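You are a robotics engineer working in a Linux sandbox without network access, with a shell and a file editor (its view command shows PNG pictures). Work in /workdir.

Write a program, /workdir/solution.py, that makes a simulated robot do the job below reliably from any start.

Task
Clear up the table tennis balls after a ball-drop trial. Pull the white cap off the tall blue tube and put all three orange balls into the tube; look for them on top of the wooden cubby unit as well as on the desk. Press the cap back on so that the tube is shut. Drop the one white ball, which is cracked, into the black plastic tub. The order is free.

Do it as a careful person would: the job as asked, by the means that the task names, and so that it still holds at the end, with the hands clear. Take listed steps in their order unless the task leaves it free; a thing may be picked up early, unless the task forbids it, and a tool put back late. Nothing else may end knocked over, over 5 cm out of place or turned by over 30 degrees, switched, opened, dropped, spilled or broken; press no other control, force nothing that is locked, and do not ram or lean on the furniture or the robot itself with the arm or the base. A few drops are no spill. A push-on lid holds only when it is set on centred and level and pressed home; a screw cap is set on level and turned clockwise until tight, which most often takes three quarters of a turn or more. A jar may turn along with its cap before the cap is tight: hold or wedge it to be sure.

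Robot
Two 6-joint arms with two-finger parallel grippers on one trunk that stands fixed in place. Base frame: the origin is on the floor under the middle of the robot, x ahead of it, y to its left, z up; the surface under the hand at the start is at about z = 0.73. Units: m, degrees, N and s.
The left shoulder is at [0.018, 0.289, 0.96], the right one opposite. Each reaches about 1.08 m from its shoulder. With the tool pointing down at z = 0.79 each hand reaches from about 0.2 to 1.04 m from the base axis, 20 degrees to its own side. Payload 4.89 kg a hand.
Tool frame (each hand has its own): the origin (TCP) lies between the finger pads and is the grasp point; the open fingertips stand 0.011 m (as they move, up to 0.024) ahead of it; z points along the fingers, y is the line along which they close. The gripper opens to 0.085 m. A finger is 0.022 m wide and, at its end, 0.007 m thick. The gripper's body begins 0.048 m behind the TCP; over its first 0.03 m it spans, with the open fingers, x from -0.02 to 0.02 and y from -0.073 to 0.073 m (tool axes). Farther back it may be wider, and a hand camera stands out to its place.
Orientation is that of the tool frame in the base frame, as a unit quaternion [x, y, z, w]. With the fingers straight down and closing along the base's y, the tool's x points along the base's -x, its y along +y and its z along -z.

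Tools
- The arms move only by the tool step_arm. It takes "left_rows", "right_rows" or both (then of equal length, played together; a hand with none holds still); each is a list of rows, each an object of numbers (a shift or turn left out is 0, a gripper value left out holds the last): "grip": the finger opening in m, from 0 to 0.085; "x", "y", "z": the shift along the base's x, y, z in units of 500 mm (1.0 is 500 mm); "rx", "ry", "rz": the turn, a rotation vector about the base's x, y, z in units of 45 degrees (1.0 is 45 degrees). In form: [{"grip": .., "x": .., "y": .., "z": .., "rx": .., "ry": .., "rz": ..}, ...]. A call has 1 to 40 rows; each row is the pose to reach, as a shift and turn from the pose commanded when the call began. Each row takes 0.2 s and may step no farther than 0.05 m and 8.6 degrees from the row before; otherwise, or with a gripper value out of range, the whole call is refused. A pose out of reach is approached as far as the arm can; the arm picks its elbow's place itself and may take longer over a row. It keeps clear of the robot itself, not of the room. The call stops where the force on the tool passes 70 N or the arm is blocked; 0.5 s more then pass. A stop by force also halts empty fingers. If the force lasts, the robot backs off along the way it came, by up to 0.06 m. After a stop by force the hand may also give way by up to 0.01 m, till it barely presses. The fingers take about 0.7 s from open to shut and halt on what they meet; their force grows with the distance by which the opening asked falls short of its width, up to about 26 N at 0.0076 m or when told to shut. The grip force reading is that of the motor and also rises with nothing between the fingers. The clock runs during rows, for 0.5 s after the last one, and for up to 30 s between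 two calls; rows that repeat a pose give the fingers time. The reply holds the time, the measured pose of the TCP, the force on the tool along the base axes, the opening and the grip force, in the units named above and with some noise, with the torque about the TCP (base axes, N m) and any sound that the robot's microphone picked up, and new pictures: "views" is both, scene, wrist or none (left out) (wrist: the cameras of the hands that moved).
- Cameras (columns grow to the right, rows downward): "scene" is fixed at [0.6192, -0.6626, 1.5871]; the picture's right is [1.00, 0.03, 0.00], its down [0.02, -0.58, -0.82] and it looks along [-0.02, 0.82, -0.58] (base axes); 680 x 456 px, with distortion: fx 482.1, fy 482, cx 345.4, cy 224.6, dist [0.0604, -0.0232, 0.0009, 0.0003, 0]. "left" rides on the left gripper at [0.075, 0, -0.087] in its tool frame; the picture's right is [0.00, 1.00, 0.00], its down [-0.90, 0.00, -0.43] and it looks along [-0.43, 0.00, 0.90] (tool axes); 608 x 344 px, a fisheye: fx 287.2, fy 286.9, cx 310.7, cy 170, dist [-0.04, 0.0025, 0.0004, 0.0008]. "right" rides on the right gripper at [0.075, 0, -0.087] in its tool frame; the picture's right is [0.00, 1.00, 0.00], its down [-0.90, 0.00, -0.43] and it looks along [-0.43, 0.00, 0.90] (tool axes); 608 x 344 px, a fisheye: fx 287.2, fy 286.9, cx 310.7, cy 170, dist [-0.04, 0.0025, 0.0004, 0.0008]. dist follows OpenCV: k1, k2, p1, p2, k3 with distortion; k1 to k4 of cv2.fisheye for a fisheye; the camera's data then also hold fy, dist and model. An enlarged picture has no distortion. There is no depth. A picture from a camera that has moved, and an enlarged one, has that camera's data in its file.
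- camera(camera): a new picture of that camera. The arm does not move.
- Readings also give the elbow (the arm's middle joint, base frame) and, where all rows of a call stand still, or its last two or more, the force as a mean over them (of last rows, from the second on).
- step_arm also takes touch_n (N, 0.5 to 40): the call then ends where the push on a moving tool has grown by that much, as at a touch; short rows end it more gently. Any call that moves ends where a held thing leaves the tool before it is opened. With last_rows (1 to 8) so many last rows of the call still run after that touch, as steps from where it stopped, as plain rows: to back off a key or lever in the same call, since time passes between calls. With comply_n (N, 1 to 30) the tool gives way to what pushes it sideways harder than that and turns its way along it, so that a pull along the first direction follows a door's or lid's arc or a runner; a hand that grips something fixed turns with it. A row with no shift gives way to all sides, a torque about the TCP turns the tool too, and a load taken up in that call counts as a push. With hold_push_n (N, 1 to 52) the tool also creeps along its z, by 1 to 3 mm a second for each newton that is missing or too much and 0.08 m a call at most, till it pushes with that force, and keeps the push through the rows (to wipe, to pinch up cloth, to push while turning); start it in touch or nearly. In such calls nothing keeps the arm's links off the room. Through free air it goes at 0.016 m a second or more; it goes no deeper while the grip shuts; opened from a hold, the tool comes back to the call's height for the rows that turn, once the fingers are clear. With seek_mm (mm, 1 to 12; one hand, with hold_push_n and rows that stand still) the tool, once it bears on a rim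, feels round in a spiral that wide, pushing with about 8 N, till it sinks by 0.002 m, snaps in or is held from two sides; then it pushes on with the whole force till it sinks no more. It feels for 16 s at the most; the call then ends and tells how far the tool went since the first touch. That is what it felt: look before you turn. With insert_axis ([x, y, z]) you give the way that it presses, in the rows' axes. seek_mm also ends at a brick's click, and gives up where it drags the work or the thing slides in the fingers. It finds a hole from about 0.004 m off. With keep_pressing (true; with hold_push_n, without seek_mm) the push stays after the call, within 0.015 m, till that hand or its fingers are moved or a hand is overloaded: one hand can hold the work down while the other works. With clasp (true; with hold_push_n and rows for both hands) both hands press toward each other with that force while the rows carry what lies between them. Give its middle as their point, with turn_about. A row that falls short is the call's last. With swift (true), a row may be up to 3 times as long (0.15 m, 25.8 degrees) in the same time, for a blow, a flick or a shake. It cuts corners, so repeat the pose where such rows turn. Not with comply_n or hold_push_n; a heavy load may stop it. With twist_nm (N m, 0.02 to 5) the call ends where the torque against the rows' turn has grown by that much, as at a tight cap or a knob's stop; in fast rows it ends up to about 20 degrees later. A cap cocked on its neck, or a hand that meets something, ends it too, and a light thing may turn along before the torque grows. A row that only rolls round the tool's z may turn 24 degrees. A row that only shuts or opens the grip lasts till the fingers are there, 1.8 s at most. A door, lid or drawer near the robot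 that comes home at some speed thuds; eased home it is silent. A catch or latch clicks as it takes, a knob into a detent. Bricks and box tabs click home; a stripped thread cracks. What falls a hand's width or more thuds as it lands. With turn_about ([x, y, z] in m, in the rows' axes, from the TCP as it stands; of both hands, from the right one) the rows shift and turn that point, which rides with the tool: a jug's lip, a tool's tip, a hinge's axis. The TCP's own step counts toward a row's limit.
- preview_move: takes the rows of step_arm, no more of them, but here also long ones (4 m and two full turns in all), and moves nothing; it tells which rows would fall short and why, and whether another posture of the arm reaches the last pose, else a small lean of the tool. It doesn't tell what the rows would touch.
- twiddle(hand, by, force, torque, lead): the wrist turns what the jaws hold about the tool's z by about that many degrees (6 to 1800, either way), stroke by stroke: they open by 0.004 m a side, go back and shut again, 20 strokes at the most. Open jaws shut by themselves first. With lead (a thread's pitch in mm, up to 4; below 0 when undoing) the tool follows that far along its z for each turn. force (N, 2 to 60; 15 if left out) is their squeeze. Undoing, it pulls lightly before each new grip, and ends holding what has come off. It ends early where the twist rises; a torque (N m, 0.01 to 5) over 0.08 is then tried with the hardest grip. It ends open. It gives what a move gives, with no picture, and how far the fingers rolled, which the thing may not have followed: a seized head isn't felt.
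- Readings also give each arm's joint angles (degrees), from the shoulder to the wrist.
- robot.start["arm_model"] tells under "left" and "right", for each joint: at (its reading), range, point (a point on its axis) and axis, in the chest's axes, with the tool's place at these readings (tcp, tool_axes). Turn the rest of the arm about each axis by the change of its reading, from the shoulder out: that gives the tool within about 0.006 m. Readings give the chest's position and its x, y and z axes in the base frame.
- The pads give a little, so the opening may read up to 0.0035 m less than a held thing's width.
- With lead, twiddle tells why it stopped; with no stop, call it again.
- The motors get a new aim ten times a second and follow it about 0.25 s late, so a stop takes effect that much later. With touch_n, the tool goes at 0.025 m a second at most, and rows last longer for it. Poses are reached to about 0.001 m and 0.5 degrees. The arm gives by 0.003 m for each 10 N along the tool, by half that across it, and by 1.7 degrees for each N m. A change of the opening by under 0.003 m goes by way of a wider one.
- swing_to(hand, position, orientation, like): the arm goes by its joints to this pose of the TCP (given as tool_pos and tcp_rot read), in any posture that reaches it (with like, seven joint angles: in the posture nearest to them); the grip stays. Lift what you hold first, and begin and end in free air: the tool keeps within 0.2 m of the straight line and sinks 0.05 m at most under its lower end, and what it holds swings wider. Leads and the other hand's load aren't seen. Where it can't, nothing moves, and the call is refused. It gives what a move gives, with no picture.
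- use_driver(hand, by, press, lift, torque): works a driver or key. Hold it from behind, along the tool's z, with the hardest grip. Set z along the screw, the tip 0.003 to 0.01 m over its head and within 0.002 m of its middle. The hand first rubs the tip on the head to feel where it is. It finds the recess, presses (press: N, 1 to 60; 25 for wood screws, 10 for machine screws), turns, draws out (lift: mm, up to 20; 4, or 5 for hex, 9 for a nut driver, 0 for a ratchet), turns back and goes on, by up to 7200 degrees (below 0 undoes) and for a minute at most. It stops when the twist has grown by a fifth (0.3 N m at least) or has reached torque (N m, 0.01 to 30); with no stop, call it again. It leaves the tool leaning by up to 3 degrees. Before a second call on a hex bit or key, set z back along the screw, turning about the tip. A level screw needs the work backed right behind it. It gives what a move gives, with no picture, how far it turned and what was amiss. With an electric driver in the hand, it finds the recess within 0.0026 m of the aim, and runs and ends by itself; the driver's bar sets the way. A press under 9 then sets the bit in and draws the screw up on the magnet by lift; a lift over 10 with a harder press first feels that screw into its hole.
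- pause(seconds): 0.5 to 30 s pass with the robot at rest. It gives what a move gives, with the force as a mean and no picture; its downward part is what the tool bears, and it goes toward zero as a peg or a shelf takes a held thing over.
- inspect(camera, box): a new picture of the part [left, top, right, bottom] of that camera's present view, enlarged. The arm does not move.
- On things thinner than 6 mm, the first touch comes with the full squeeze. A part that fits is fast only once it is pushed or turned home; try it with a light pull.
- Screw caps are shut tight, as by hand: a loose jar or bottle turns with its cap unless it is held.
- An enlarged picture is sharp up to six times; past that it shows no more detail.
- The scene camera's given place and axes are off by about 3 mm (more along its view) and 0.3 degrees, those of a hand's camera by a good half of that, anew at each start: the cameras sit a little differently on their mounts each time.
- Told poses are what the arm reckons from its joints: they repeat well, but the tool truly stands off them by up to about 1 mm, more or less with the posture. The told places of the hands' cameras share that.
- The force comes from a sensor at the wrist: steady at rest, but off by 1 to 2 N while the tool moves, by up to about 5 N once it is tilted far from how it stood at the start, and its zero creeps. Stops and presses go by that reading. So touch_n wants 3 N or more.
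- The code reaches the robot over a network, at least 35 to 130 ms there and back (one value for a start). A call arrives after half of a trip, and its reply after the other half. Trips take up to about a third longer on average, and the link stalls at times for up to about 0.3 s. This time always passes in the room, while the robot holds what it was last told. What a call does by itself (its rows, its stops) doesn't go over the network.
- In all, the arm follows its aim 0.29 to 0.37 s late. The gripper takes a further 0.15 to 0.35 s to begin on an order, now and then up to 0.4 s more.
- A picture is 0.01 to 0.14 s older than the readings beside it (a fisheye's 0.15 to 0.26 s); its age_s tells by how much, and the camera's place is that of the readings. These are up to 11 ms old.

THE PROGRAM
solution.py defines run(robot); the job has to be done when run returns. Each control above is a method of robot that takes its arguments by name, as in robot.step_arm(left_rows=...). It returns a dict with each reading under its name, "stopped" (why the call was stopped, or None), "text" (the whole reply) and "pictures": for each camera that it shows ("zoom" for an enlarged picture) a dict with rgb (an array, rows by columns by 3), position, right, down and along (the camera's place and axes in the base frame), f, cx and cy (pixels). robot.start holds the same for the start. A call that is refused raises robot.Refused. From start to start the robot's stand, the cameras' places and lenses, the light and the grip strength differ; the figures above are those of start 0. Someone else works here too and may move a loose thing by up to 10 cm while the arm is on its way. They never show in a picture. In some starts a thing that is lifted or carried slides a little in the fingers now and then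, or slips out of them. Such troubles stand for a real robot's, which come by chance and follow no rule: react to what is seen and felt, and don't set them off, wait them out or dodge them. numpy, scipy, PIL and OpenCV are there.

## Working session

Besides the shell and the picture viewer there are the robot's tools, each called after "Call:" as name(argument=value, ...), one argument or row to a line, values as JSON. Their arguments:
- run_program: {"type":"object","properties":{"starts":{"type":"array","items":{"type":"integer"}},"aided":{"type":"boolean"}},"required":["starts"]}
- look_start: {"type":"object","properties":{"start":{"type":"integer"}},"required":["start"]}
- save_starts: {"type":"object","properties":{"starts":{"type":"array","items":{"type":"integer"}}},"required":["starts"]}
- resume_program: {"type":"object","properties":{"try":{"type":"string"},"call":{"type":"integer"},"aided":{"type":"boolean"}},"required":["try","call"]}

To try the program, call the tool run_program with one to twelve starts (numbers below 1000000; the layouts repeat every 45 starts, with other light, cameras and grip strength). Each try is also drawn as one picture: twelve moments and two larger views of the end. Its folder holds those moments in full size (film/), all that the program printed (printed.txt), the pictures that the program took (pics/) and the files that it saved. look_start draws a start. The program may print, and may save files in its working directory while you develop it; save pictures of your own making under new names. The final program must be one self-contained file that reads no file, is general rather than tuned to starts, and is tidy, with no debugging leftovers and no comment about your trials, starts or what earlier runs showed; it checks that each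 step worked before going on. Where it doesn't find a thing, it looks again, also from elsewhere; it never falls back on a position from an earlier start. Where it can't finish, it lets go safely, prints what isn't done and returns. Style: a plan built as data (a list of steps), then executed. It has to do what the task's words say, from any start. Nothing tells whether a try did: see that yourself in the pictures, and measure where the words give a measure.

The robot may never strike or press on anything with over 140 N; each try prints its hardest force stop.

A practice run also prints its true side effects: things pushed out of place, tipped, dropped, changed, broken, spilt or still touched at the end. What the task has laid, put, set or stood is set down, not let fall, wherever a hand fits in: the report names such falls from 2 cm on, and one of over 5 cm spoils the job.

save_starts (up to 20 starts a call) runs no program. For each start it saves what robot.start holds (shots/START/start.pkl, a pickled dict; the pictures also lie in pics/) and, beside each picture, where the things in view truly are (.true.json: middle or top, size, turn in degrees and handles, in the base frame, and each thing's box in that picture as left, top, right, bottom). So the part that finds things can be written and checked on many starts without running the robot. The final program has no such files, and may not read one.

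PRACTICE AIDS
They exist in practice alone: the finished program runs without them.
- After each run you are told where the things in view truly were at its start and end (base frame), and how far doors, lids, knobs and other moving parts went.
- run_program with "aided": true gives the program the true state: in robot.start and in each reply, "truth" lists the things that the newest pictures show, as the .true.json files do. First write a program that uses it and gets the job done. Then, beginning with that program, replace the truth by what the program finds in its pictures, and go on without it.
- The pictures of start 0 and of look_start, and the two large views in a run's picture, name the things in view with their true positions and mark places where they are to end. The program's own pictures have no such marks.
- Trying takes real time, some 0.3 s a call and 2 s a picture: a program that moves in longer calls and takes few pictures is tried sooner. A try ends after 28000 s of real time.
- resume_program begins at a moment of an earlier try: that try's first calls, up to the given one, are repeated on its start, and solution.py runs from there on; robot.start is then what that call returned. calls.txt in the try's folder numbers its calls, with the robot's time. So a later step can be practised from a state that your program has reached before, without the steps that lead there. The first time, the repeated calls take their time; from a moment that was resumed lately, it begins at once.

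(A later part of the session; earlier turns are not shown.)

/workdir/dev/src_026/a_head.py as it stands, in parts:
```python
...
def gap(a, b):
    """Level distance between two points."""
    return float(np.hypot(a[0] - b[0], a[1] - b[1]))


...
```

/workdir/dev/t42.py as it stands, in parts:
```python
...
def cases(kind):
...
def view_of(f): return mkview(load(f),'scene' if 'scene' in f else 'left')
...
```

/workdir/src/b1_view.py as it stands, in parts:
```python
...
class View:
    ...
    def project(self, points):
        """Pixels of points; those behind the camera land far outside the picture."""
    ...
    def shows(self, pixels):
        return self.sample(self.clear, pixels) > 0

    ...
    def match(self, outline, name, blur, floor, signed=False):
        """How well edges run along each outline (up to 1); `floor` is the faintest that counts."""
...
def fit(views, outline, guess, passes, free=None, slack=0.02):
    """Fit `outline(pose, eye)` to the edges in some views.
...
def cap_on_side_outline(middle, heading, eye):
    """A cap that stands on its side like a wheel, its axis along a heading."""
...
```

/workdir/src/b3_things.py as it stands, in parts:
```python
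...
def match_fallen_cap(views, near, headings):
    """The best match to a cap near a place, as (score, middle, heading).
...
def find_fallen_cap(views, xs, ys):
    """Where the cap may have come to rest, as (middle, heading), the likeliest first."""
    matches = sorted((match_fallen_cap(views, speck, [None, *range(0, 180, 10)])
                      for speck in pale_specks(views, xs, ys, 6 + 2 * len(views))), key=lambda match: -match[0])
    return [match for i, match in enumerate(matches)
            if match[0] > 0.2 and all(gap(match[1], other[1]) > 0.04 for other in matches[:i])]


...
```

```bash
cd /workdir && cat > dev/t48.py <<'E'
import sys; _a=sys.argv; sys.argv=['','far','x']
exec(open('/workdir/dev/t44.py').read()); sys.argv=_a
def detail(v,m,h):
    pose,on=fit([v],lambda p,e:cap_on_side_outline(p[:3],np.degrees(p[3]),e),np.r_[m,np.radians(h)],[('tone',4,0.012),('tone',2,0.012)],slack=(0.01,0.01,0.002,0.3))
    o=cap_on_side_outline(m,h,v.origin)
    parts=[float(v.match(x,'fine',0.7,0.002)) for x in np.split(o,[12,24,36,41])]
    return 'on%.2f min%.2f'%(on,min(parts))
def one(case):
    name,fs,c,h=case; v=view_of(fs[0]); p=v.hand[0]; vn=view_of(sorted(glob.glob(fs[0].split('rep_')[0]+'rep_*_w%s_*near*'%name[-1]))[0])
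    s,m,hh=match_fallen_cap([v],c+[0.005,-0.004,0],np.degrees(h)+7+np.arange(-24,25,4))
    out='%-9s true %.2f %s two %.2f |'%(name,s,detail(v,m,hh),match_fallen_cap([v,vn],m,[hh-4,hh,hh+4])[0])
    for s0,m,hh in find_fallen_cap([vn],p[0]+np.array([-.12,.12]),p[1]+np.array([-.12,.12])):
        if gap(m,c)>0.05 and s0>0.35 and hh is not None and v.shows(v.project(m)):
            s,m,hh=match_fallen_cap([v],m,hh+np.arange(-24,25,4)); out+=' [%.2f %.2f %s two %.2f]'%(s0,s,detail(v,m,hh),match_fallen_cap([v,vn],m,[hh-4,hh,hh+4])[0])
    return out
with Pool(2) as p:
    for r in p.imap(one,cases('close')): print(r,flush=True)
E
timeout 570 python3 dev/t48.py
```

```text
0/0       true 0.68 on0.46 min0.54 two 0.59 |
0/1       true 0.62 on0.66 min0.24 two 0.57 |
0/2       true 0.62 on0.55 min0.47 two 0.52 |
0/3       true 0.67 on0.70 min0.63 two 0.61 | [0.37 0.24 on0.46 min0.16 two 0.22]
0/4       true 0.43 on0.73 min0.62 two 0.62 | [0.41 0.27 on0.15 min0.02 two 0.24]
0/5       true 0.58 on0.79 min0.38 two 0.51 |
1/0       true 0.51 on0.51 min0.28 two 0.49 | [0.38 0.41 on0.35 min0.20 two 0.32]
1/1       true 0.74 on0.83 min0.40 two 0.61 |
1/2       true 0.71 on0.63 min0.42 two 0.71 | [0.48 0.29 on0.23 min0.06 two 0.22]
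1/3       true 0.78 on0.68 min0.64 two 0.63 | [0.39 0.28 on0.28 min-0.09 two 0.22]
1/4       true 0.42 on0.57 min0.50 two 0.49 | [0.42 0.21 on0.35 min0.15 two 0.22] [0.35 0.39 on0.36 min-0.13 two 0.29]
1/5       true 0.55 on0.57 min0.41 two 0.49 | [0.52 0.43 on0.33 min0.22 two 0.44]
101055/0  true 0.54 on0.62 min0.29 two 0.49 | [0.43 0.40 on0.28 min0.03 two 0.26]
101055/1  true 0.50 on0.56 min0.55 two 0.55 |
101055/2  true 0.67 on0.77 min0.51 two 0.58 | [0.51 0.26 on0.16 min0.00 two 0.19] [0.50 0.24 on0.21 min-0.02 two 0.31]
101055/3  true 0.75 on0.85 min0.55 two 0.62 | [0.41 0.26 on0.30 min-0.40 two 0.21]
101055/4  true 0.62 on0.63 min0.79 two 0.64 | [0.56 0.23 on0.35 min0.03 two 0.22] [0.41 0.32 on0.19 min0.05 two 0.33] [0.38 0.40 on0.73 min-0.02 two 0.20]
101055/5  true 0.79 on0.68 min0.48 two 0.55 | [0.46 0.27 on0.54 min0.00 two 0.24]
247/0     true 0.67 on0.66 min0.49 two 0.51 | [0.44 0.30 on0.56 min0.00 two 0.21]
247/1     true 0.56 on0.65 min0.36 two 0.56 |
247/2     true 0.64 on0.79 min0.38 two 0.49 |
247/3     true 0.69 on0.78 min0.53 two 0.67 |
247/4     true 0.57 on0.66 min0.54 two 0.62 | [0.53 0.36 on0.30 min-0.03 two 0.38] [0.38 0.33 on0.35 min0.07 two 0.21]
247/5     true 0.62 on0.83 min0.48 two 0.60 |
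3/0       true 0.67 on0.54 min0.54 two 0.61 |
3/1       true 0.53 on0.65 min0.46 two 0.58 |
3/2       true 0.76 on0.69 min0.61 two 0.63 | [0.40 0.23 on0.32 min0.12 two 0.25]
3/3       true 0.70 on0.73 min0.48 two 0.65 | [0.55 0.37 on0.65 min-0.22 two 0.28]
3/4       true 0.68 on0.68 min0.43 two 0.69 | [0.45 0.37 on0.33 min-0.30 two 0.36] [0.36 0.35 on0.32 min-0.20 two 0.33]
3/5       true 0.60 on0.60 min0.34 two 0.54 |
55550/0   true 0.67 on0.42 min0.55 two 0.57 |
55550/1   true 0.64 on0.46 min0.42 two 0.60 |
55550/2   true 0.62 on0.61 min0.30 two 0.57 | [0.51 0.12 on0.17 min-0.25 two 0.16] [0.39 0.09 on0.45 min-0.05 two 0.19]
55550/3   true 0.68 on0.60 min0.43 two 0.68 |
55550/4   true 0.62 on0.78 min0.39 two 0.62 | [0.49 0.26 on0.18 min0.10 two 0.27] [0.39 0.34 on0.21 min-0.12 two 0.31]
55550/5   true 0.66 on0.55 min0.10 two 0.56 |
6651/0    true 0.44 on0.67 min0.17 two 0.47 | [0.42 0.39 on0.37 min-0.04 two 0.36]
6651/1    true 0.73 on0.49 min0.30 two 0.52 | [0.43 0.23 on0.38 min0.00 two 0.26]
6651/2    true 0.59 on0.74 min0.49 two 0.49 | [0.55 0.24 on0.13 min0.02 two 0.23] [0.40 0.29 on0.50 min-0.08 two 0.26] [0.36 0.49 on0.35 min0.06 two 0.32]
6651/3    true 0.61 on0.74 min0.39 two 0.59 |
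6651/4    true 0.66 on0.69 min0.48 two 0.65 |
6651/5    true 0.66 on0.54 min0.34 two 0.48 |
7/0       true 0.65 on0.56 min0.40 two 0.60 | [0.43 0.37 on0.31 min0.03 two 0.34]
7/1       true 0.72 on0.46 min0.51 two 0.65 |
7/2       true 0.68 on0.59 min0.47 two 0.60 | [0.55 0.16 on0.10 min-0.03 two 0.23] [0.36 0.10 on0.53 min0.08 two 0.20]
7/3       true 0.72 on0.71 min0.36 two 0.63 |
7/4       true 0.68 on0.78 min0.82 two 0.59 | [0.52 0.18 on0.48 min0.13 two 0.24]
7/5       true 0.66 on0.59 min0.48 two 0.47 |
2/0       true 0.68 on0.66 min0.50 two 0.54 |
2/1       true 0.61 on0.67 min0.46 two 0.46 | [0.36 0.40 on0.33 min0.00 two 0.33]
2/2       true 0.44 on0.73 min0.35 two 0.46 | [0.52 0.25 on0.14 min0.00 two 0.27] [0.39 0.19 on0.33 min0.13 two 0.22] [0.37 0.17 on0.48 min0.13 two 0.16]
2/3       true 0.71 on0.81 min0.55 two 0.65 | [0.38 0.30 on0.21 min-0.20 two 0.23]
2/4       true 0.51 on0.68 min0.26 two 0.62 | [0.36 0.31 on0.24 min-0.13 two 0.24]
2/5       true 0.63 on0.62 min0.43 two 0.45 | [0.41 0.21 on0.53 min-0.12 two 0.25]
```

```bash
cd /workdir; ls; ls src dev | head -150; wc -l src/*; cat dev/build.py
```

```text
dev
pics
runs
shots
solution.py
src
start0
dev:
build.py
coll.py
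common.py
dist.py
e1.py
e2.py
e3.py
e4.py
e5.py
e6.py
e7.py
inj.py
kin.py
lib.py
log.py
m1.png
m2.png
m3.png
mkinj.sh
model.py
mont.py
mounts.pkl
mr.py
scen.py
scen.txt
slides.py
solution_014.py
solution_026.py
src_014
src_024
src_026
startmap.py
t1.png
t1.py
t10.py
t11.py
t12.py
t13.py
t14.py
t15.py
t16.py
t17.py
t18.py
t19.py
t2.py
t20.py
t21.py
t22.py
t23.py
t24.py
t25.py
t26.py
t27.py
t28.py
t29.py
t3.py
t30.py
t31.py
t32.py
t33.py
t34.py
t35.py
t36.pkl
t36.py
t37.py
t38.py
t39.py
t4.py
t40.py
t41.py
t42.py
t43.py
t44.py
t45.py
t46.py
t47.py
t48.py
t5.py
t6.py
t7.py
t8.py
t9.py
tab.py
v014.png
v025.png
v026.png
verify.py
wheel.py
wrap.py

src:
a_head.py
b1_view.py
b2_things.py
b3_things.py
c_arm.py
d_job.py
   84 src/a_head.py
  302 src/b1_view.py
  170 src/b2_things.py
  167 src/b3_things.py
  213 src/c_arm.py
  551 src/d_job.py
 1487 total
import sys
parts=[open(f'/workdir/src/{n}.py').read().strip('\n') for n in('a_head','b1_view','b2_things','b3_things','c_arm','d_job')]
s='\n\n\n'.join(parts)+'\n'
for f in sys.argv[1:]: s+='\n\n'+open('/workdir/dev/'+f).read()
open('/workdir/solution.py','w').write(s)
compile(s,'solution.py','exec'); print(len(s.splitlines()),'lines')
```

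```bash
cd /workdir; cat src/d_job.py
```

```text
# ---------------------------------------------------------------------------
# The job
# ---------------------------------------------------------------------------

@dataclass
class Grasp:
    """How the left hand takes a thing: a ball by its middle, the cap by its face."""
    opening: float
    squeeze: float
    width: float
    short: float        # how far short of that point the TCP stays
    height: float       # of that point over what the thing stands on


BALL_GRASP = Grasp(opening=0.048, squeeze=0.025, width=2 * BALL_R, short=0.012, height=BALL_R)
CAP_GRASP = Grasp(opening=OPEN, squeeze=0.040, width=2 * CAP_R, short=0.001, height=CAP_H)
GRASPS = {"white ball": BALL_GRASP, "orange ball": BALL_GRASP, "cap": CAP_GRASP}


class Job:
    """What is known of the things, the actions on them and the checks of those actions.

    An action starts from whatever state it finds, so that it can be tried again.
    """

    def __init__(self, robot):
        readings, pictures = dict(robot.start), robot.start["pictures"]
        self.left, self.right = Arm(robot, "left", readings), Arm(robot, "right", readings)
        self.first_views = [View(pictures["scene"]), self.left.view(pictures["left"]),
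                            self.right.view(pictures["right"])]
        self.leads = {name: [] for name in ("tube", "tub", *GRASPS)}    # likely places of each thing
        self.tube = None        # its foot
        self.tub = None         # its rim: x, y, z and turn
        self.heading = None     # from which the right hand holds the tube
        self.way_out = []       # poses that take the right hand away from the tube
        self.held = None        # what the left hand holds
        self.if_lost = []       # where to look first if that slips out
        self.seat = None        # the left TCP and the cap's lower edge, with the cap on
        self.snapped = False

    # Looking for things

    def sightings(self, name, views):
        """The places where some views show a thing, the likeliest first."""
        if name == "tube":
            places = [find_tube(views)]
        elif name == "tub":
            places = [find_tub(views)]
        elif name == "cap":
            places = [face for view in views if view.hand
                      for face in find_caps(view, at_height(view.hand[0], DESK_Z + CAP_H), 0.2)]
        elif name == "white ball":
            balls = [ball for ball in find_balls(views, "white") if on_desk(ball.centre)]
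            places = [ball.centre for ball in balls[:3] if ball.quality > balls[0].quality / 2]
        else:
            places = sorted((ball.centre for ball in find_balls(views, "orange") if self.loose(ball.centre)),
                            key=lambda place: place[0])
        return [place for place in places if place is not None]

    def spots(self, name, view, place, span):
        """Where one view shows a ball or the cap near a place, the likeliest first."""
        if name == "cap":
            return find_caps(view, place, span)
        if name == "white ball":    # its faint outline tells its distance less well than the desk does
            z = DESK_Z + BALL_R + 0.002
            centres = [view.along_sight(ball.centre, z)
                       for ball in balls_near(view, "white", at_height(place, z), span, 0.28)]
        else:
            centres = [ball.centre for ball in balls_near(view, "orange", place, span, 0.7)]
        return list(filter(self.loose, centres))

    def loose(self, centre):
        """Whether a ball lies outside the tube and the tub."""
        return ((self.tube is None or gap(centre, self.tube) > 0.03)
                and (self.tub is None or TUB.inset(centre, self.tub) < 0))

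    def view_from(self, pos, heading, tilt):
        self.travel(np.array(pos), attitude(heading, tilt), None if self.held else OPEN)
        return self.left.look()

    def survey(self):
        self.right.go(np.array(RIGHT_ASIDE))
        views = self.first_views + [self.view_from(*viewpoint) for viewpoint in VIEWPOINTS[:3]]
        for name in ("tube", "tub", "white ball", "orange ball"):
            self.leads[name] = self.sightings(name, views)
        self.tube = next(iter(self.leads["tube"]), None)
        self.tub = self.leads["tub"].pop() if self.leads["tub"] else None

    def tube_and_tub_are_found(self):
        return self.tube is not None and self.tub is not None

    def search(self, name):
        """The next likely place of a thing; where none is left, look round for it afresh."""
        views = []
        for viewpoint in VIEWPOINTS:
            if not self.leads[name]:
                views.append(self.view_from(*viewpoint))
                if len(views) >= 3:
                    scene = View(self.left.call("camera", camera="scene")["pictures"]["scene"])
                    self.leads[name] = self.sightings(name, views + [scene])
        if not self.leads[name]:
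            raise Trouble(f"no {name} is to be seen")
        return self.leads[name].pop(0)

    # Taking, carrying and setting down

    def travel(self, pos, rot, opening=None):
        """Take the left hand to a pose, over the top of whatever stands between."""
        left = self.left
        z = HIGH if max(left.pos[2], pos[2]) > LOW + 0.07 else LOW
        via = []
        if left.pos[2] < LOW - 0.005:
            via.append((at_height(left.pos, LOW), None))
        if left.pos[2] < z - 0.005:
            via.append((left.drawn_in(at_height(left.pos, z), left.rot), None))
        if opening not in (None, left.asked):
            left.follow(via)
            left.grip(opening)
            via = []
        if pos[2] < z:
            via.append((left.drawn_in(at_height(pos, z), rot), rot))
        left.go(pos, rot, via)
        self.check_grip()

    def check_grip(self):
        if self.held and not self.left.gripping:
            raise Trouble(f"the {self.held} slipped out of the fingers")

    def take_stock(self):
        """After trouble: let things come to rest, and note it if the hand has lost what it held."""
        self.left.call("pause", seconds=2.0)
        if self.held and not self.left.gripping:
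            self.leads[self.held] = self.if_lost + self.leads[self.held]
            self.held = None

    def let_go(self):
        self.left.grip(GRASPS[self.held].opening)
        self.held, self.if_lost = None, []

    def tall_things(self):
        """What the left hand has to keep clear of, as posts (top, radius)."""
        posts = []
        if self.tube is not None:
            posts.append((self.tube + (CAP_SEAT + CAP_H) * UP, CAP_R))
        if self.right.gripping:
            posts += [(self.right.pos - back * level(self.heading) + rise * UP, radius)
                      for back, rise, radius in ((0.01, 0.02, 0.05), (0.08, 0.1, 0.07), (0.2, 0.1, 0.08))]
        if self.tub is not None:
            posts += [(self.tub[:3] + side * level(np.degrees(self.tub[3]) + 90), 0.075)
                      for side in (-0.04, 0.04)]
        return posts

    def surroundings(self, view, place):
        """The small things beside a place, as posts, and the tray's rim if it is in view."""
        if not on_desk(place):
            return [], None
        posts = [(ball.centre + BALL_R * UP, BALL_R) for ball in balls_in(view, "orange")
                 if ball.quality > 0.65 and on_desk(ball.centre)]
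        posts += [(face, CAP_R) for face in self.leads["cap"][:1]]
        tray, on_edge = find_rim([view], TRAY, at_height(place, DESK_Z + TRAY.height), 0.126, 0.007)
        return [post for post in posts if gap(post[0], place) > 0.03], tray if on_edge > 0.5 else None

    def stance(self, place, short, opening, posts=(), tray=None):
        """The attitude with the most room for the left hand, `short` of a place."""
        bearing = self.left.bearing(place)
        if on_desk(place):
            options = [attitude(bearing + turn) for turn in sorted(range(-90, 91, 5), key=abs)]
        else:
            options = [attitude(bearing + turn, tilt, camera_over=True)
                       for tilt in (35, 45, 55) for turn in (25, 35, 15, -10, -20, 45)]
        points, posts = hand_points(opening) - short * UP, [*self.tall_things(), *posts]
        rooms = [(min(room_for(place + rot.apply(points), posts, tray), 0.01), rot)
                 for rot in options if self.left.reaches(place - rot.apply(0.01 * UP), rot)]
        room, rot = max(rooms, key=lambda option: option[0], default=(-1, None))
        if room < -0.005:
            raise Trouble("there is no room for the hand")
        return rot

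    def pick(self, name):
        """Find a ball or the cap, measure it from afar and from close by, and lift it."""
        left, grasp, lead, empty = self.left, GRASPS[name], self.search(name), []
        for _ in range(4):
            rot = self.stance(lead, 0.22, grasp.opening)
            self.travel(lead - rot.apply(0.22 * UP), rot, grasp.opening)
            view = left.look()
            place = next((place for place in self.spots(name, view, lead, 0.13)
                          if all(gap(place, other) > 0.015 for other in empty)), None)
            if place is None:
                break
            posts, tray = self.surroundings(view, place)
            rot = self.stance(place, grasp.short, grasp.opening, posts, tray)
            left.go(place - rot.apply(0.18 * UP), rot)
            if left.feel(place - rot.apply(0.06 * UP), rot, stride=0.02) > 0.01:
                raise Trouble(f"something is in the way of the {name}")
            close = self.spots(name, left.look(), place, 0.02)
            if not close:
                empty.append(place)
            elif self.take(name, close[0], rot, tray):
                return
        raise Trouble(f"no {name} could be taken where one was expected")

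    def take(self, name, place, rot, tray):
        """Close the fingers on a thing just ahead of them and lift it. Returns whether that worked."""
        left, grasp = self.left, GRASPS[name]
        left.go(place - rot.apply(0.04 * UP), rot)
        if left.feel(place - rot.apply(grasp.short * UP), rot) > 0.005:
            if grasp is BALL_GRASP and tray is not None and TRAY.inset(place, tray) > 0:
                self.roll_toward(place, tray[:3])
            return False
        left.grip(grasp.squeeze)
        if abs(left.opening - grasp.width) > 0.0045:
            left.grip(grasp.opening)
            return False
        self.held, self.if_lost = name, [place]
        left.go(left.pos + 0.05 * UP, stride=0.02)
        self.check_grip()
        return True

    def roll_toward(self, ball, goal):
        """Roll a ball that is hemmed in a little way toward a place, under the shut fingertips."""
        left, way = self.left, unit(at_height(goal - ball, 0))
        crown = ball + (BALL_R + finger_reach(0)) * UP
        left.go(crown + 0.015 * UP)
        left.grip(0.0)
        left.go(crown + 0.005 * UP - 0.005 * way)
        left.feel(left.pos - 0.01 * UP, stride=0.002)
        left.follow([(left.pos + 0.03 * way, None)], stride=0.005, hold_push_n=3)

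    def bare_place(self):
        """A place on the desk, to the left of the tube, with nothing on or beside it."""
        y = 0.0 if self.tube is None else self.tube[1]
        for near in ((0.43, y + 0.18), (0.43, y + 0.33), (0.56, y + 0.45)):
            near = at_height(near, DESK_Z)
            view = self.view_from(at_height(near, LOW + 0.04), self.left.bearing(near) / 2, 0)
            places = grid_around(near, 0.09, 0.015).reshape(-1, 3)
            places = [place for place, odd in zip(places, clutter(view, places, near))
                      if odd < 0.002 and place[1] > y + 0.15]
            if places:
                return min(places, key=partial(gap, near))
        raise Trouble("there is no bare place on the desk")

    def set_down(self):
        """Stand what the left hand holds on the desk."""
        if self.held:
            left, grasp = self.left, GRASPS[self.held]
            place = self.bare_place() + grasp.height * UP
            self.if_lost = [place]
            rot = self.stance(place, grasp.short, grasp.opening)
            left.go(place + (grasp.short + 0.035) * UP, rot, via=[(at_height(place, LOW), rot)])
            self.check_grip()
            if left.feel(place + (grasp.short - 0.008) * UP, stride=0.003) > 0.03:
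                raise Trouble(f"something is under the {self.held}")
            self.leads[self.held] = [place]
            self.let_go()
            left.go(place + 0.07 * UP)

    def hand_is_free(self):
        return not self.held

    # The white ball

    def look_into_tub(self):
        """Stand over the tub and measure its rim afresh. Returns the view."""
        for _ in range(3):
            guess = self.search("tub") if self.tub is None else self.tub
            self.travel(guess[:3] + 0.115 * UP, attitude(np.degrees(guess[3]), 15))
            view = self.left.look()
            rim, on_edge = find_rim([view], TUB, guess, 0.12, 0.012)
            self.tub = rim if on_edge > 0.45 else None
            if self.tub is not None and gap(rim, guess) < 0.03:
                return view
        raise Trouble("the tub is not where it was seen")

    def drop_white_ball(self):
        left = self.left
        if not self.held:
            self.pick("white ball")
        self.look_into_tub()
        heading = np.degrees(self.tub[3])
        mouth = self.tub[:3] + 0.01 * level(heading)
        left.go(mouth + 0.04 * UP, attitude(heading))
        rim, on_edge = find_rim([left.look()], TUB, self.tub, 0.024, 0.012)
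        if on_edge < 0.35 or gap(rim, self.tub) > 0.015:
            raise Trouble("the tub is not under the hand")
        if left.feel(mouth - 0.05 * UP, stride=0.01) > 0.03:
            raise Trouble("the hand does not go into the tub")
        self.let_go()

    def white_ball_is_in_tub(self):
        if self.held:
            return False
        view = self.look_into_tub()
        floor = self.tub[:3] - (TUB.height - BALL_R - 0.004) * UP
        return any(TUB.inset(ball.centre, self.tub) > 0
                   for ball in balls_near(view, "white", floor, 0.09, 0.6))

    # The tube

    def approach(self, foot):
        """A heading and a posture for the right hand, and its poses from above the tube to round it."""
        for turn, posture in ((8, Arm.LEVEL_OUTWARD), (62, Arm.LEVEL_ACROSS), (72, Arm.LEVEL_ACROSS)):
            heading = self.right.bearing(foot) + turn
            poses = [(foot - back * level(heading) + z * UP, attitude(heading, tilt, camera_over=True))
                     for back, z, tilt in ((0.10, 0.255, 65), (0.085, 0.16, 90),
                                           (0.075, TUBE_GRASP, 90), (0.0, TUBE_GRASP, 90))]
            angles = [self.right.solve(*pose, posture, margin=4) for pose in poses]
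            if all(joints is not None and joints[5] * np.sign(posture[5]) > 15 for joints in angles):
                return heading, posture, poses      # the wrist stays bent the same way throughout
        raise Trouble("the right hand cannot reach the tube")

    def sight_tube(self, view, near, leeway):
        """Measure the tube afresh; it is trouble if it stands farther than `leeway` from a place."""
        self.tube = find_tube([view], near)
        self.leads["tube"] = [] if self.tube is None else [self.tube]
        if self.tube is None or gap(self.tube, near) > leeway:
            raise Trouble("the tube is not where it was seen")
        return self.tube

    def hold_tube(self):
        right = self.right
        self.release_tube()
        foot = self.search("tube")
        foot = self.sight_tube(self.view_from(at_height(foot, HIGH) + BESIDE_TUBE, -20, 0), foot, 0.15)
        self.heading, posture, (above, between, before, (_, rot)) = self.approach(foot)
        right.swing(*above, posture)
        self.sight_tube(right.look(), foot, 0.015)
        self.way_out = [between, above]
        right.go(*before, via=[between])
        grasp = self.sight_tube(right.look(), foot, 0.015) + TUBE_GRASP * UP
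        self.way_out.insert(0, before)
        right.go(grasp, rot, via=[(grasp - 0.055 * level(self.heading), rot)], stride=0.012)
        if measure_cap_from_side(right.look(), self.tube + CAP_SEAT * UP) is None:
            raise Trouble("the tube is not between the fingers")
        right.grip(TUBE_SQUEEZE)
        self.tube = at_height(right.pos, DESK_Z)

    def tube_is_held(self):
        return self.right.gripping

    def open_right_hand(self):
        """Ease off first, so that the light tube settles between the fingers."""
        if self.right.gripping:
            self.right.grip(2 * TUBE_R + 0.006)
        self.right.grip(OPEN)

    def release_tube(self):
        if self.way_out:
            self.open_right_hand()
            self.right.go(*self.way_out[-1], via=self.way_out[:-1], stride=0.02)
            self.way_out = []

    def tube_stands_free(self):
        return not self.way_out and find_tube([self.right.look()], self.tube) is not None

    def over_tube(self):
        """The left hand's attitude over the tube, with its camera clear of the right hand."""
        return attitude(self.heading - 90)

    def put_ball_in_tube(self):
        left, rot = self.left, self.over_tube()
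        if not self.held:
            self.pick("orange ball")
        self.travel(at_height(self.tube, LOW), rot)
        ball = measure_ball(left.look(), "orange", left.pos - BALL_GRASP.short * UP, reach=12)
        offset = at_height(ball.centre - left.pos, 0) if ball.quality > 0.45 else 0
        release = self.tube - offset + (TUBE_H + finger_reach(left.opening) + 0.003) * UP
        left.go(release + 0.02 * UP, rot)
        if left.feel(release) > 0.008:
            raise Trouble("the ball does not go into the tube")
        self.let_go()

    def tube_holds(self, count):
        """Look down the tube and count the balls in it."""
        if self.held:
            return False
        self.travel(at_height(self.tube, LOW) + CAMERA_MOUNT[0] * level(self.heading - 90), self.over_tube())
        return count_in_tube(self.left.look(), self.tube) >= count

    # The cap

    def pull_cap(self):
        left, rot = self.left, self.over_tube()
        edge = self.tube + CAP_SEAT * UP
        face = edge + CAP_H * UP
        self.travel(face + 0.07 * UP, rot, OPEN)
        face = np.mean([face, *find_caps(left.look(), face, 0.012)[:1]], axis=0)
        from_side = measure_cap_from_side(self.right.look(), edge)
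        left.go(face + CAP_GRASP.short * UP, rot, via=[(face + 0.035 * UP, rot)], stride=0.015)
        left.grip(CAP_GRASP.squeeze)
        if not left.gripping:
            raise Trouble("the fingers missed the cap")
        start = left.pos
        self.seat = self.seat or (start, edge if from_side is None else from_side[0])
        left.follow([(start + 0.035 * UP, rot)], stride=0.004)
        if self.tube_is_open():
            self.held, self.if_lost = "cap", []
            return self.check_grip()
        if left.gripping:
            left.feel(start)
        left.grip(OPEN)
        raise Trouble("the cap did not come off")

    def tube_is_open(self):
        return TUBE_H - 0.002 < blue_height(self.right.look(), self.tube) < TUBE_H + 0.019

    def put_cap_aside(self):
        if not self.held and not self.tube_is_open():
            self.pull_cap()
        self.set_down()

    def cap_is_aside(self):
        return not self.held and self.tube_is_open()

    def turn_cap_over(self):
        """Leave the cap lying on the tube's rim, turn it over with the right hand and take it back."""
        right, hold = self.right, (self.right.pos, self.right.rot)
        self.let_go()
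        self.travel(at_height(self.tube, HIGH) + BESIDE_TUBE, attitude(0))
        middle = self.tube + (TUBE_H + CAP_H / 2) * UP
        above, rot = middle + 0.08 * UP, attitude(self.heading, 78, camera_over=True)
        try:
            self.open_right_hand()
            right.go(middle, rot, stride=0.01)
            right.grip(CAP_GRASP.squeeze)
            right.go(above, Rotation.from_rotvec(np.pi * level(self.heading)) * rot, via=[(above, rot)])
            right.go(middle + 0.015 * UP)
            right.feel(middle - 0.006 * UP, stride=0.002)
        finally:
            right.grip(OPEN)
            right.go(*hold, via=[(above, None), (above, rot)], stride=0.02)
            right.grip(TUBE_SQUEEZE)
        self.pull_cap()

    def centre_cap(self):
        """Hold the cap level and centred just over the tube, as the right camera sees it.

        Returns where the TCP will be with the cap home.
        """
        left, (seat, edge), rot = self.left, self.seat, self.over_tube()
        hover, ahead = 0.02 * UP, level(self.heading)
        self.travel(seat + hover + 0.01 * UP, rot)
        expected = edge + hover + 0.005 * UP
        for _ in range(6):
            view = self.right.look()
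            view.hide_fingers(left.pos, left.rot, left.opening)
            seen = measure_cap_from_side(view, expected)
            if seen is None:
                break
            expected = edge + hover
            offset, lean = seen[0] - expected, seen[1]
            offset += (left.pos - seat - offset) @ ahead * ahead    # the fingers centre it in depth
            leaning = np.linalg.norm(lean) > np.radians(3)
            if not leaning and np.linalg.norm(offset[:2]) < 0.0007 and abs(offset[2]) < 0.005:
                return left.pos - hover - offset[2] * UP
            rot = Rotation.from_rotvec(-lean * leaning) * rot
            left.go(left.pos - offset, rot)
        return at_height(left.pos, seat[2])

    def press_cap_on(self):
        left = self.left
        if not self.held and self.tube_is_open():
            self.pick("cap")
        elif not self.held:
            self.pull_cap()
        home = self.centre_cap()
        left.heard = ""
        if left.feel(home - 0.004 * UP, stride=0.002) > 0.009:
            left.play([{}] * 4, hold_push_n=12, seek_mm=4)
        left.play([{}] * 8, hold_push_n=18)
        self.snapped = "snap" in left.heard
        if not self.snapped and left.pos[2] > home[2] + 0.005:
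            self.turn_cap_over()
            raise Trouble("the cap only lay on the rim, and has been turned over")
        if not self.snapped:
            left.go(home + 0.025 * UP, stride=0.005)
            raise Trouble("the cap did not snap on")
        self.let_go()
        left.go(at_height(home, LOW + 0.04))

    def tube_is_shut(self):
        """Whether the cap has snapped on, and sits level and as low as it sat at first."""
        if self.held or not self.snapped:
            return False
        seen = measure_cap_from_side(self.right.look(), self.seat[1])
        return (seen is not None and np.linalg.norm(seen[0] - self.seat[1]) < 0.003
                and np.linalg.norm(seen[1]) < np.radians(5))

    def stand_clear(self):
        self.travel(np.array(VIEWPOINTS[0][0]), attitude(0))

    def left_hand_is_clear(self):
        return not self.held and self.left.pos[2] > HIGH


# ---------------------------------------------------------------------------
# The plan
# ---------------------------------------------------------------------------

@dataclass
class Step:
    name: str
    action: Callable
    check: Callable         # whether the step's aim is reached
    needs: str = None       # a step that has to be done before
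    tries: int = 4


PLAN = [
    Step("look over the desk and the cubby unit", Job.survey, Job.tube_and_tub_are_found, tries=2),
    Step("drop the white ball into the tub", Job.drop_white_ball, Job.white_ball_is_in_tub, tries=6),
    Step("hold the tube", Job.hold_tube, Job.tube_is_held),
    Step("pull the cap off", Job.pull_cap, Job.tube_is_open, needs="hold the tube"),
    Step("stand the cap on the desk", Job.put_cap_aside, Job.cap_is_aside, needs="pull the cap off"),
    *[Step(f"put the {which} orange ball into the tube", Job.put_ball_in_tube,
           partial(Job.tube_holds, count=count), needs="stand the cap on the desk", tries=6)
      for count, which in enumerate(("first", "second", "third"), 1)],
    Step("press the cap back on", Job.press_cap_on, Job.tube_is_shut, needs="pull the cap off", tries=8),
    Step("take the left hand away", Job.stand_clear, Job.left_hand_is_clear, tries=2),
    Step("let go of the tube", Job.release_tube, Job.tube_stands_free, tries=2),
]
SET_DOWN = Step("set down what the hand still holds", Job.set_down, Job.hand_is_free, tries=3)


def attempt(job, part, purpose):
    """Run an action or a check. Returns its result, or None after trouble."""
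    try:
        return part(job)
    except Trouble as trouble:
        print(f"Trying to {purpose}: {trouble}")
        job.take_stock()
        return None


def carry_out(job, step):
    """Try a step till its check holds. Returns whether it is done."""
    for _ in range(step.tries):
        attempt(job, step.action, step.name)
        if attempt(job, step.check, step.name):
            return True
    return False


def run(robot):
    job, done = Job(robot), []
    for step in PLAN:
        if step.needs in (None, *done) and carry_out(job, step):
            done.append(step.name)
        elif job.held:
            carry_out(job, SET_DOWN)
    undone = [step.name for step in PLAN if step.name not in done]
    print("Not done: " + "; ".join(undone) if undone else "The job is done.")
```

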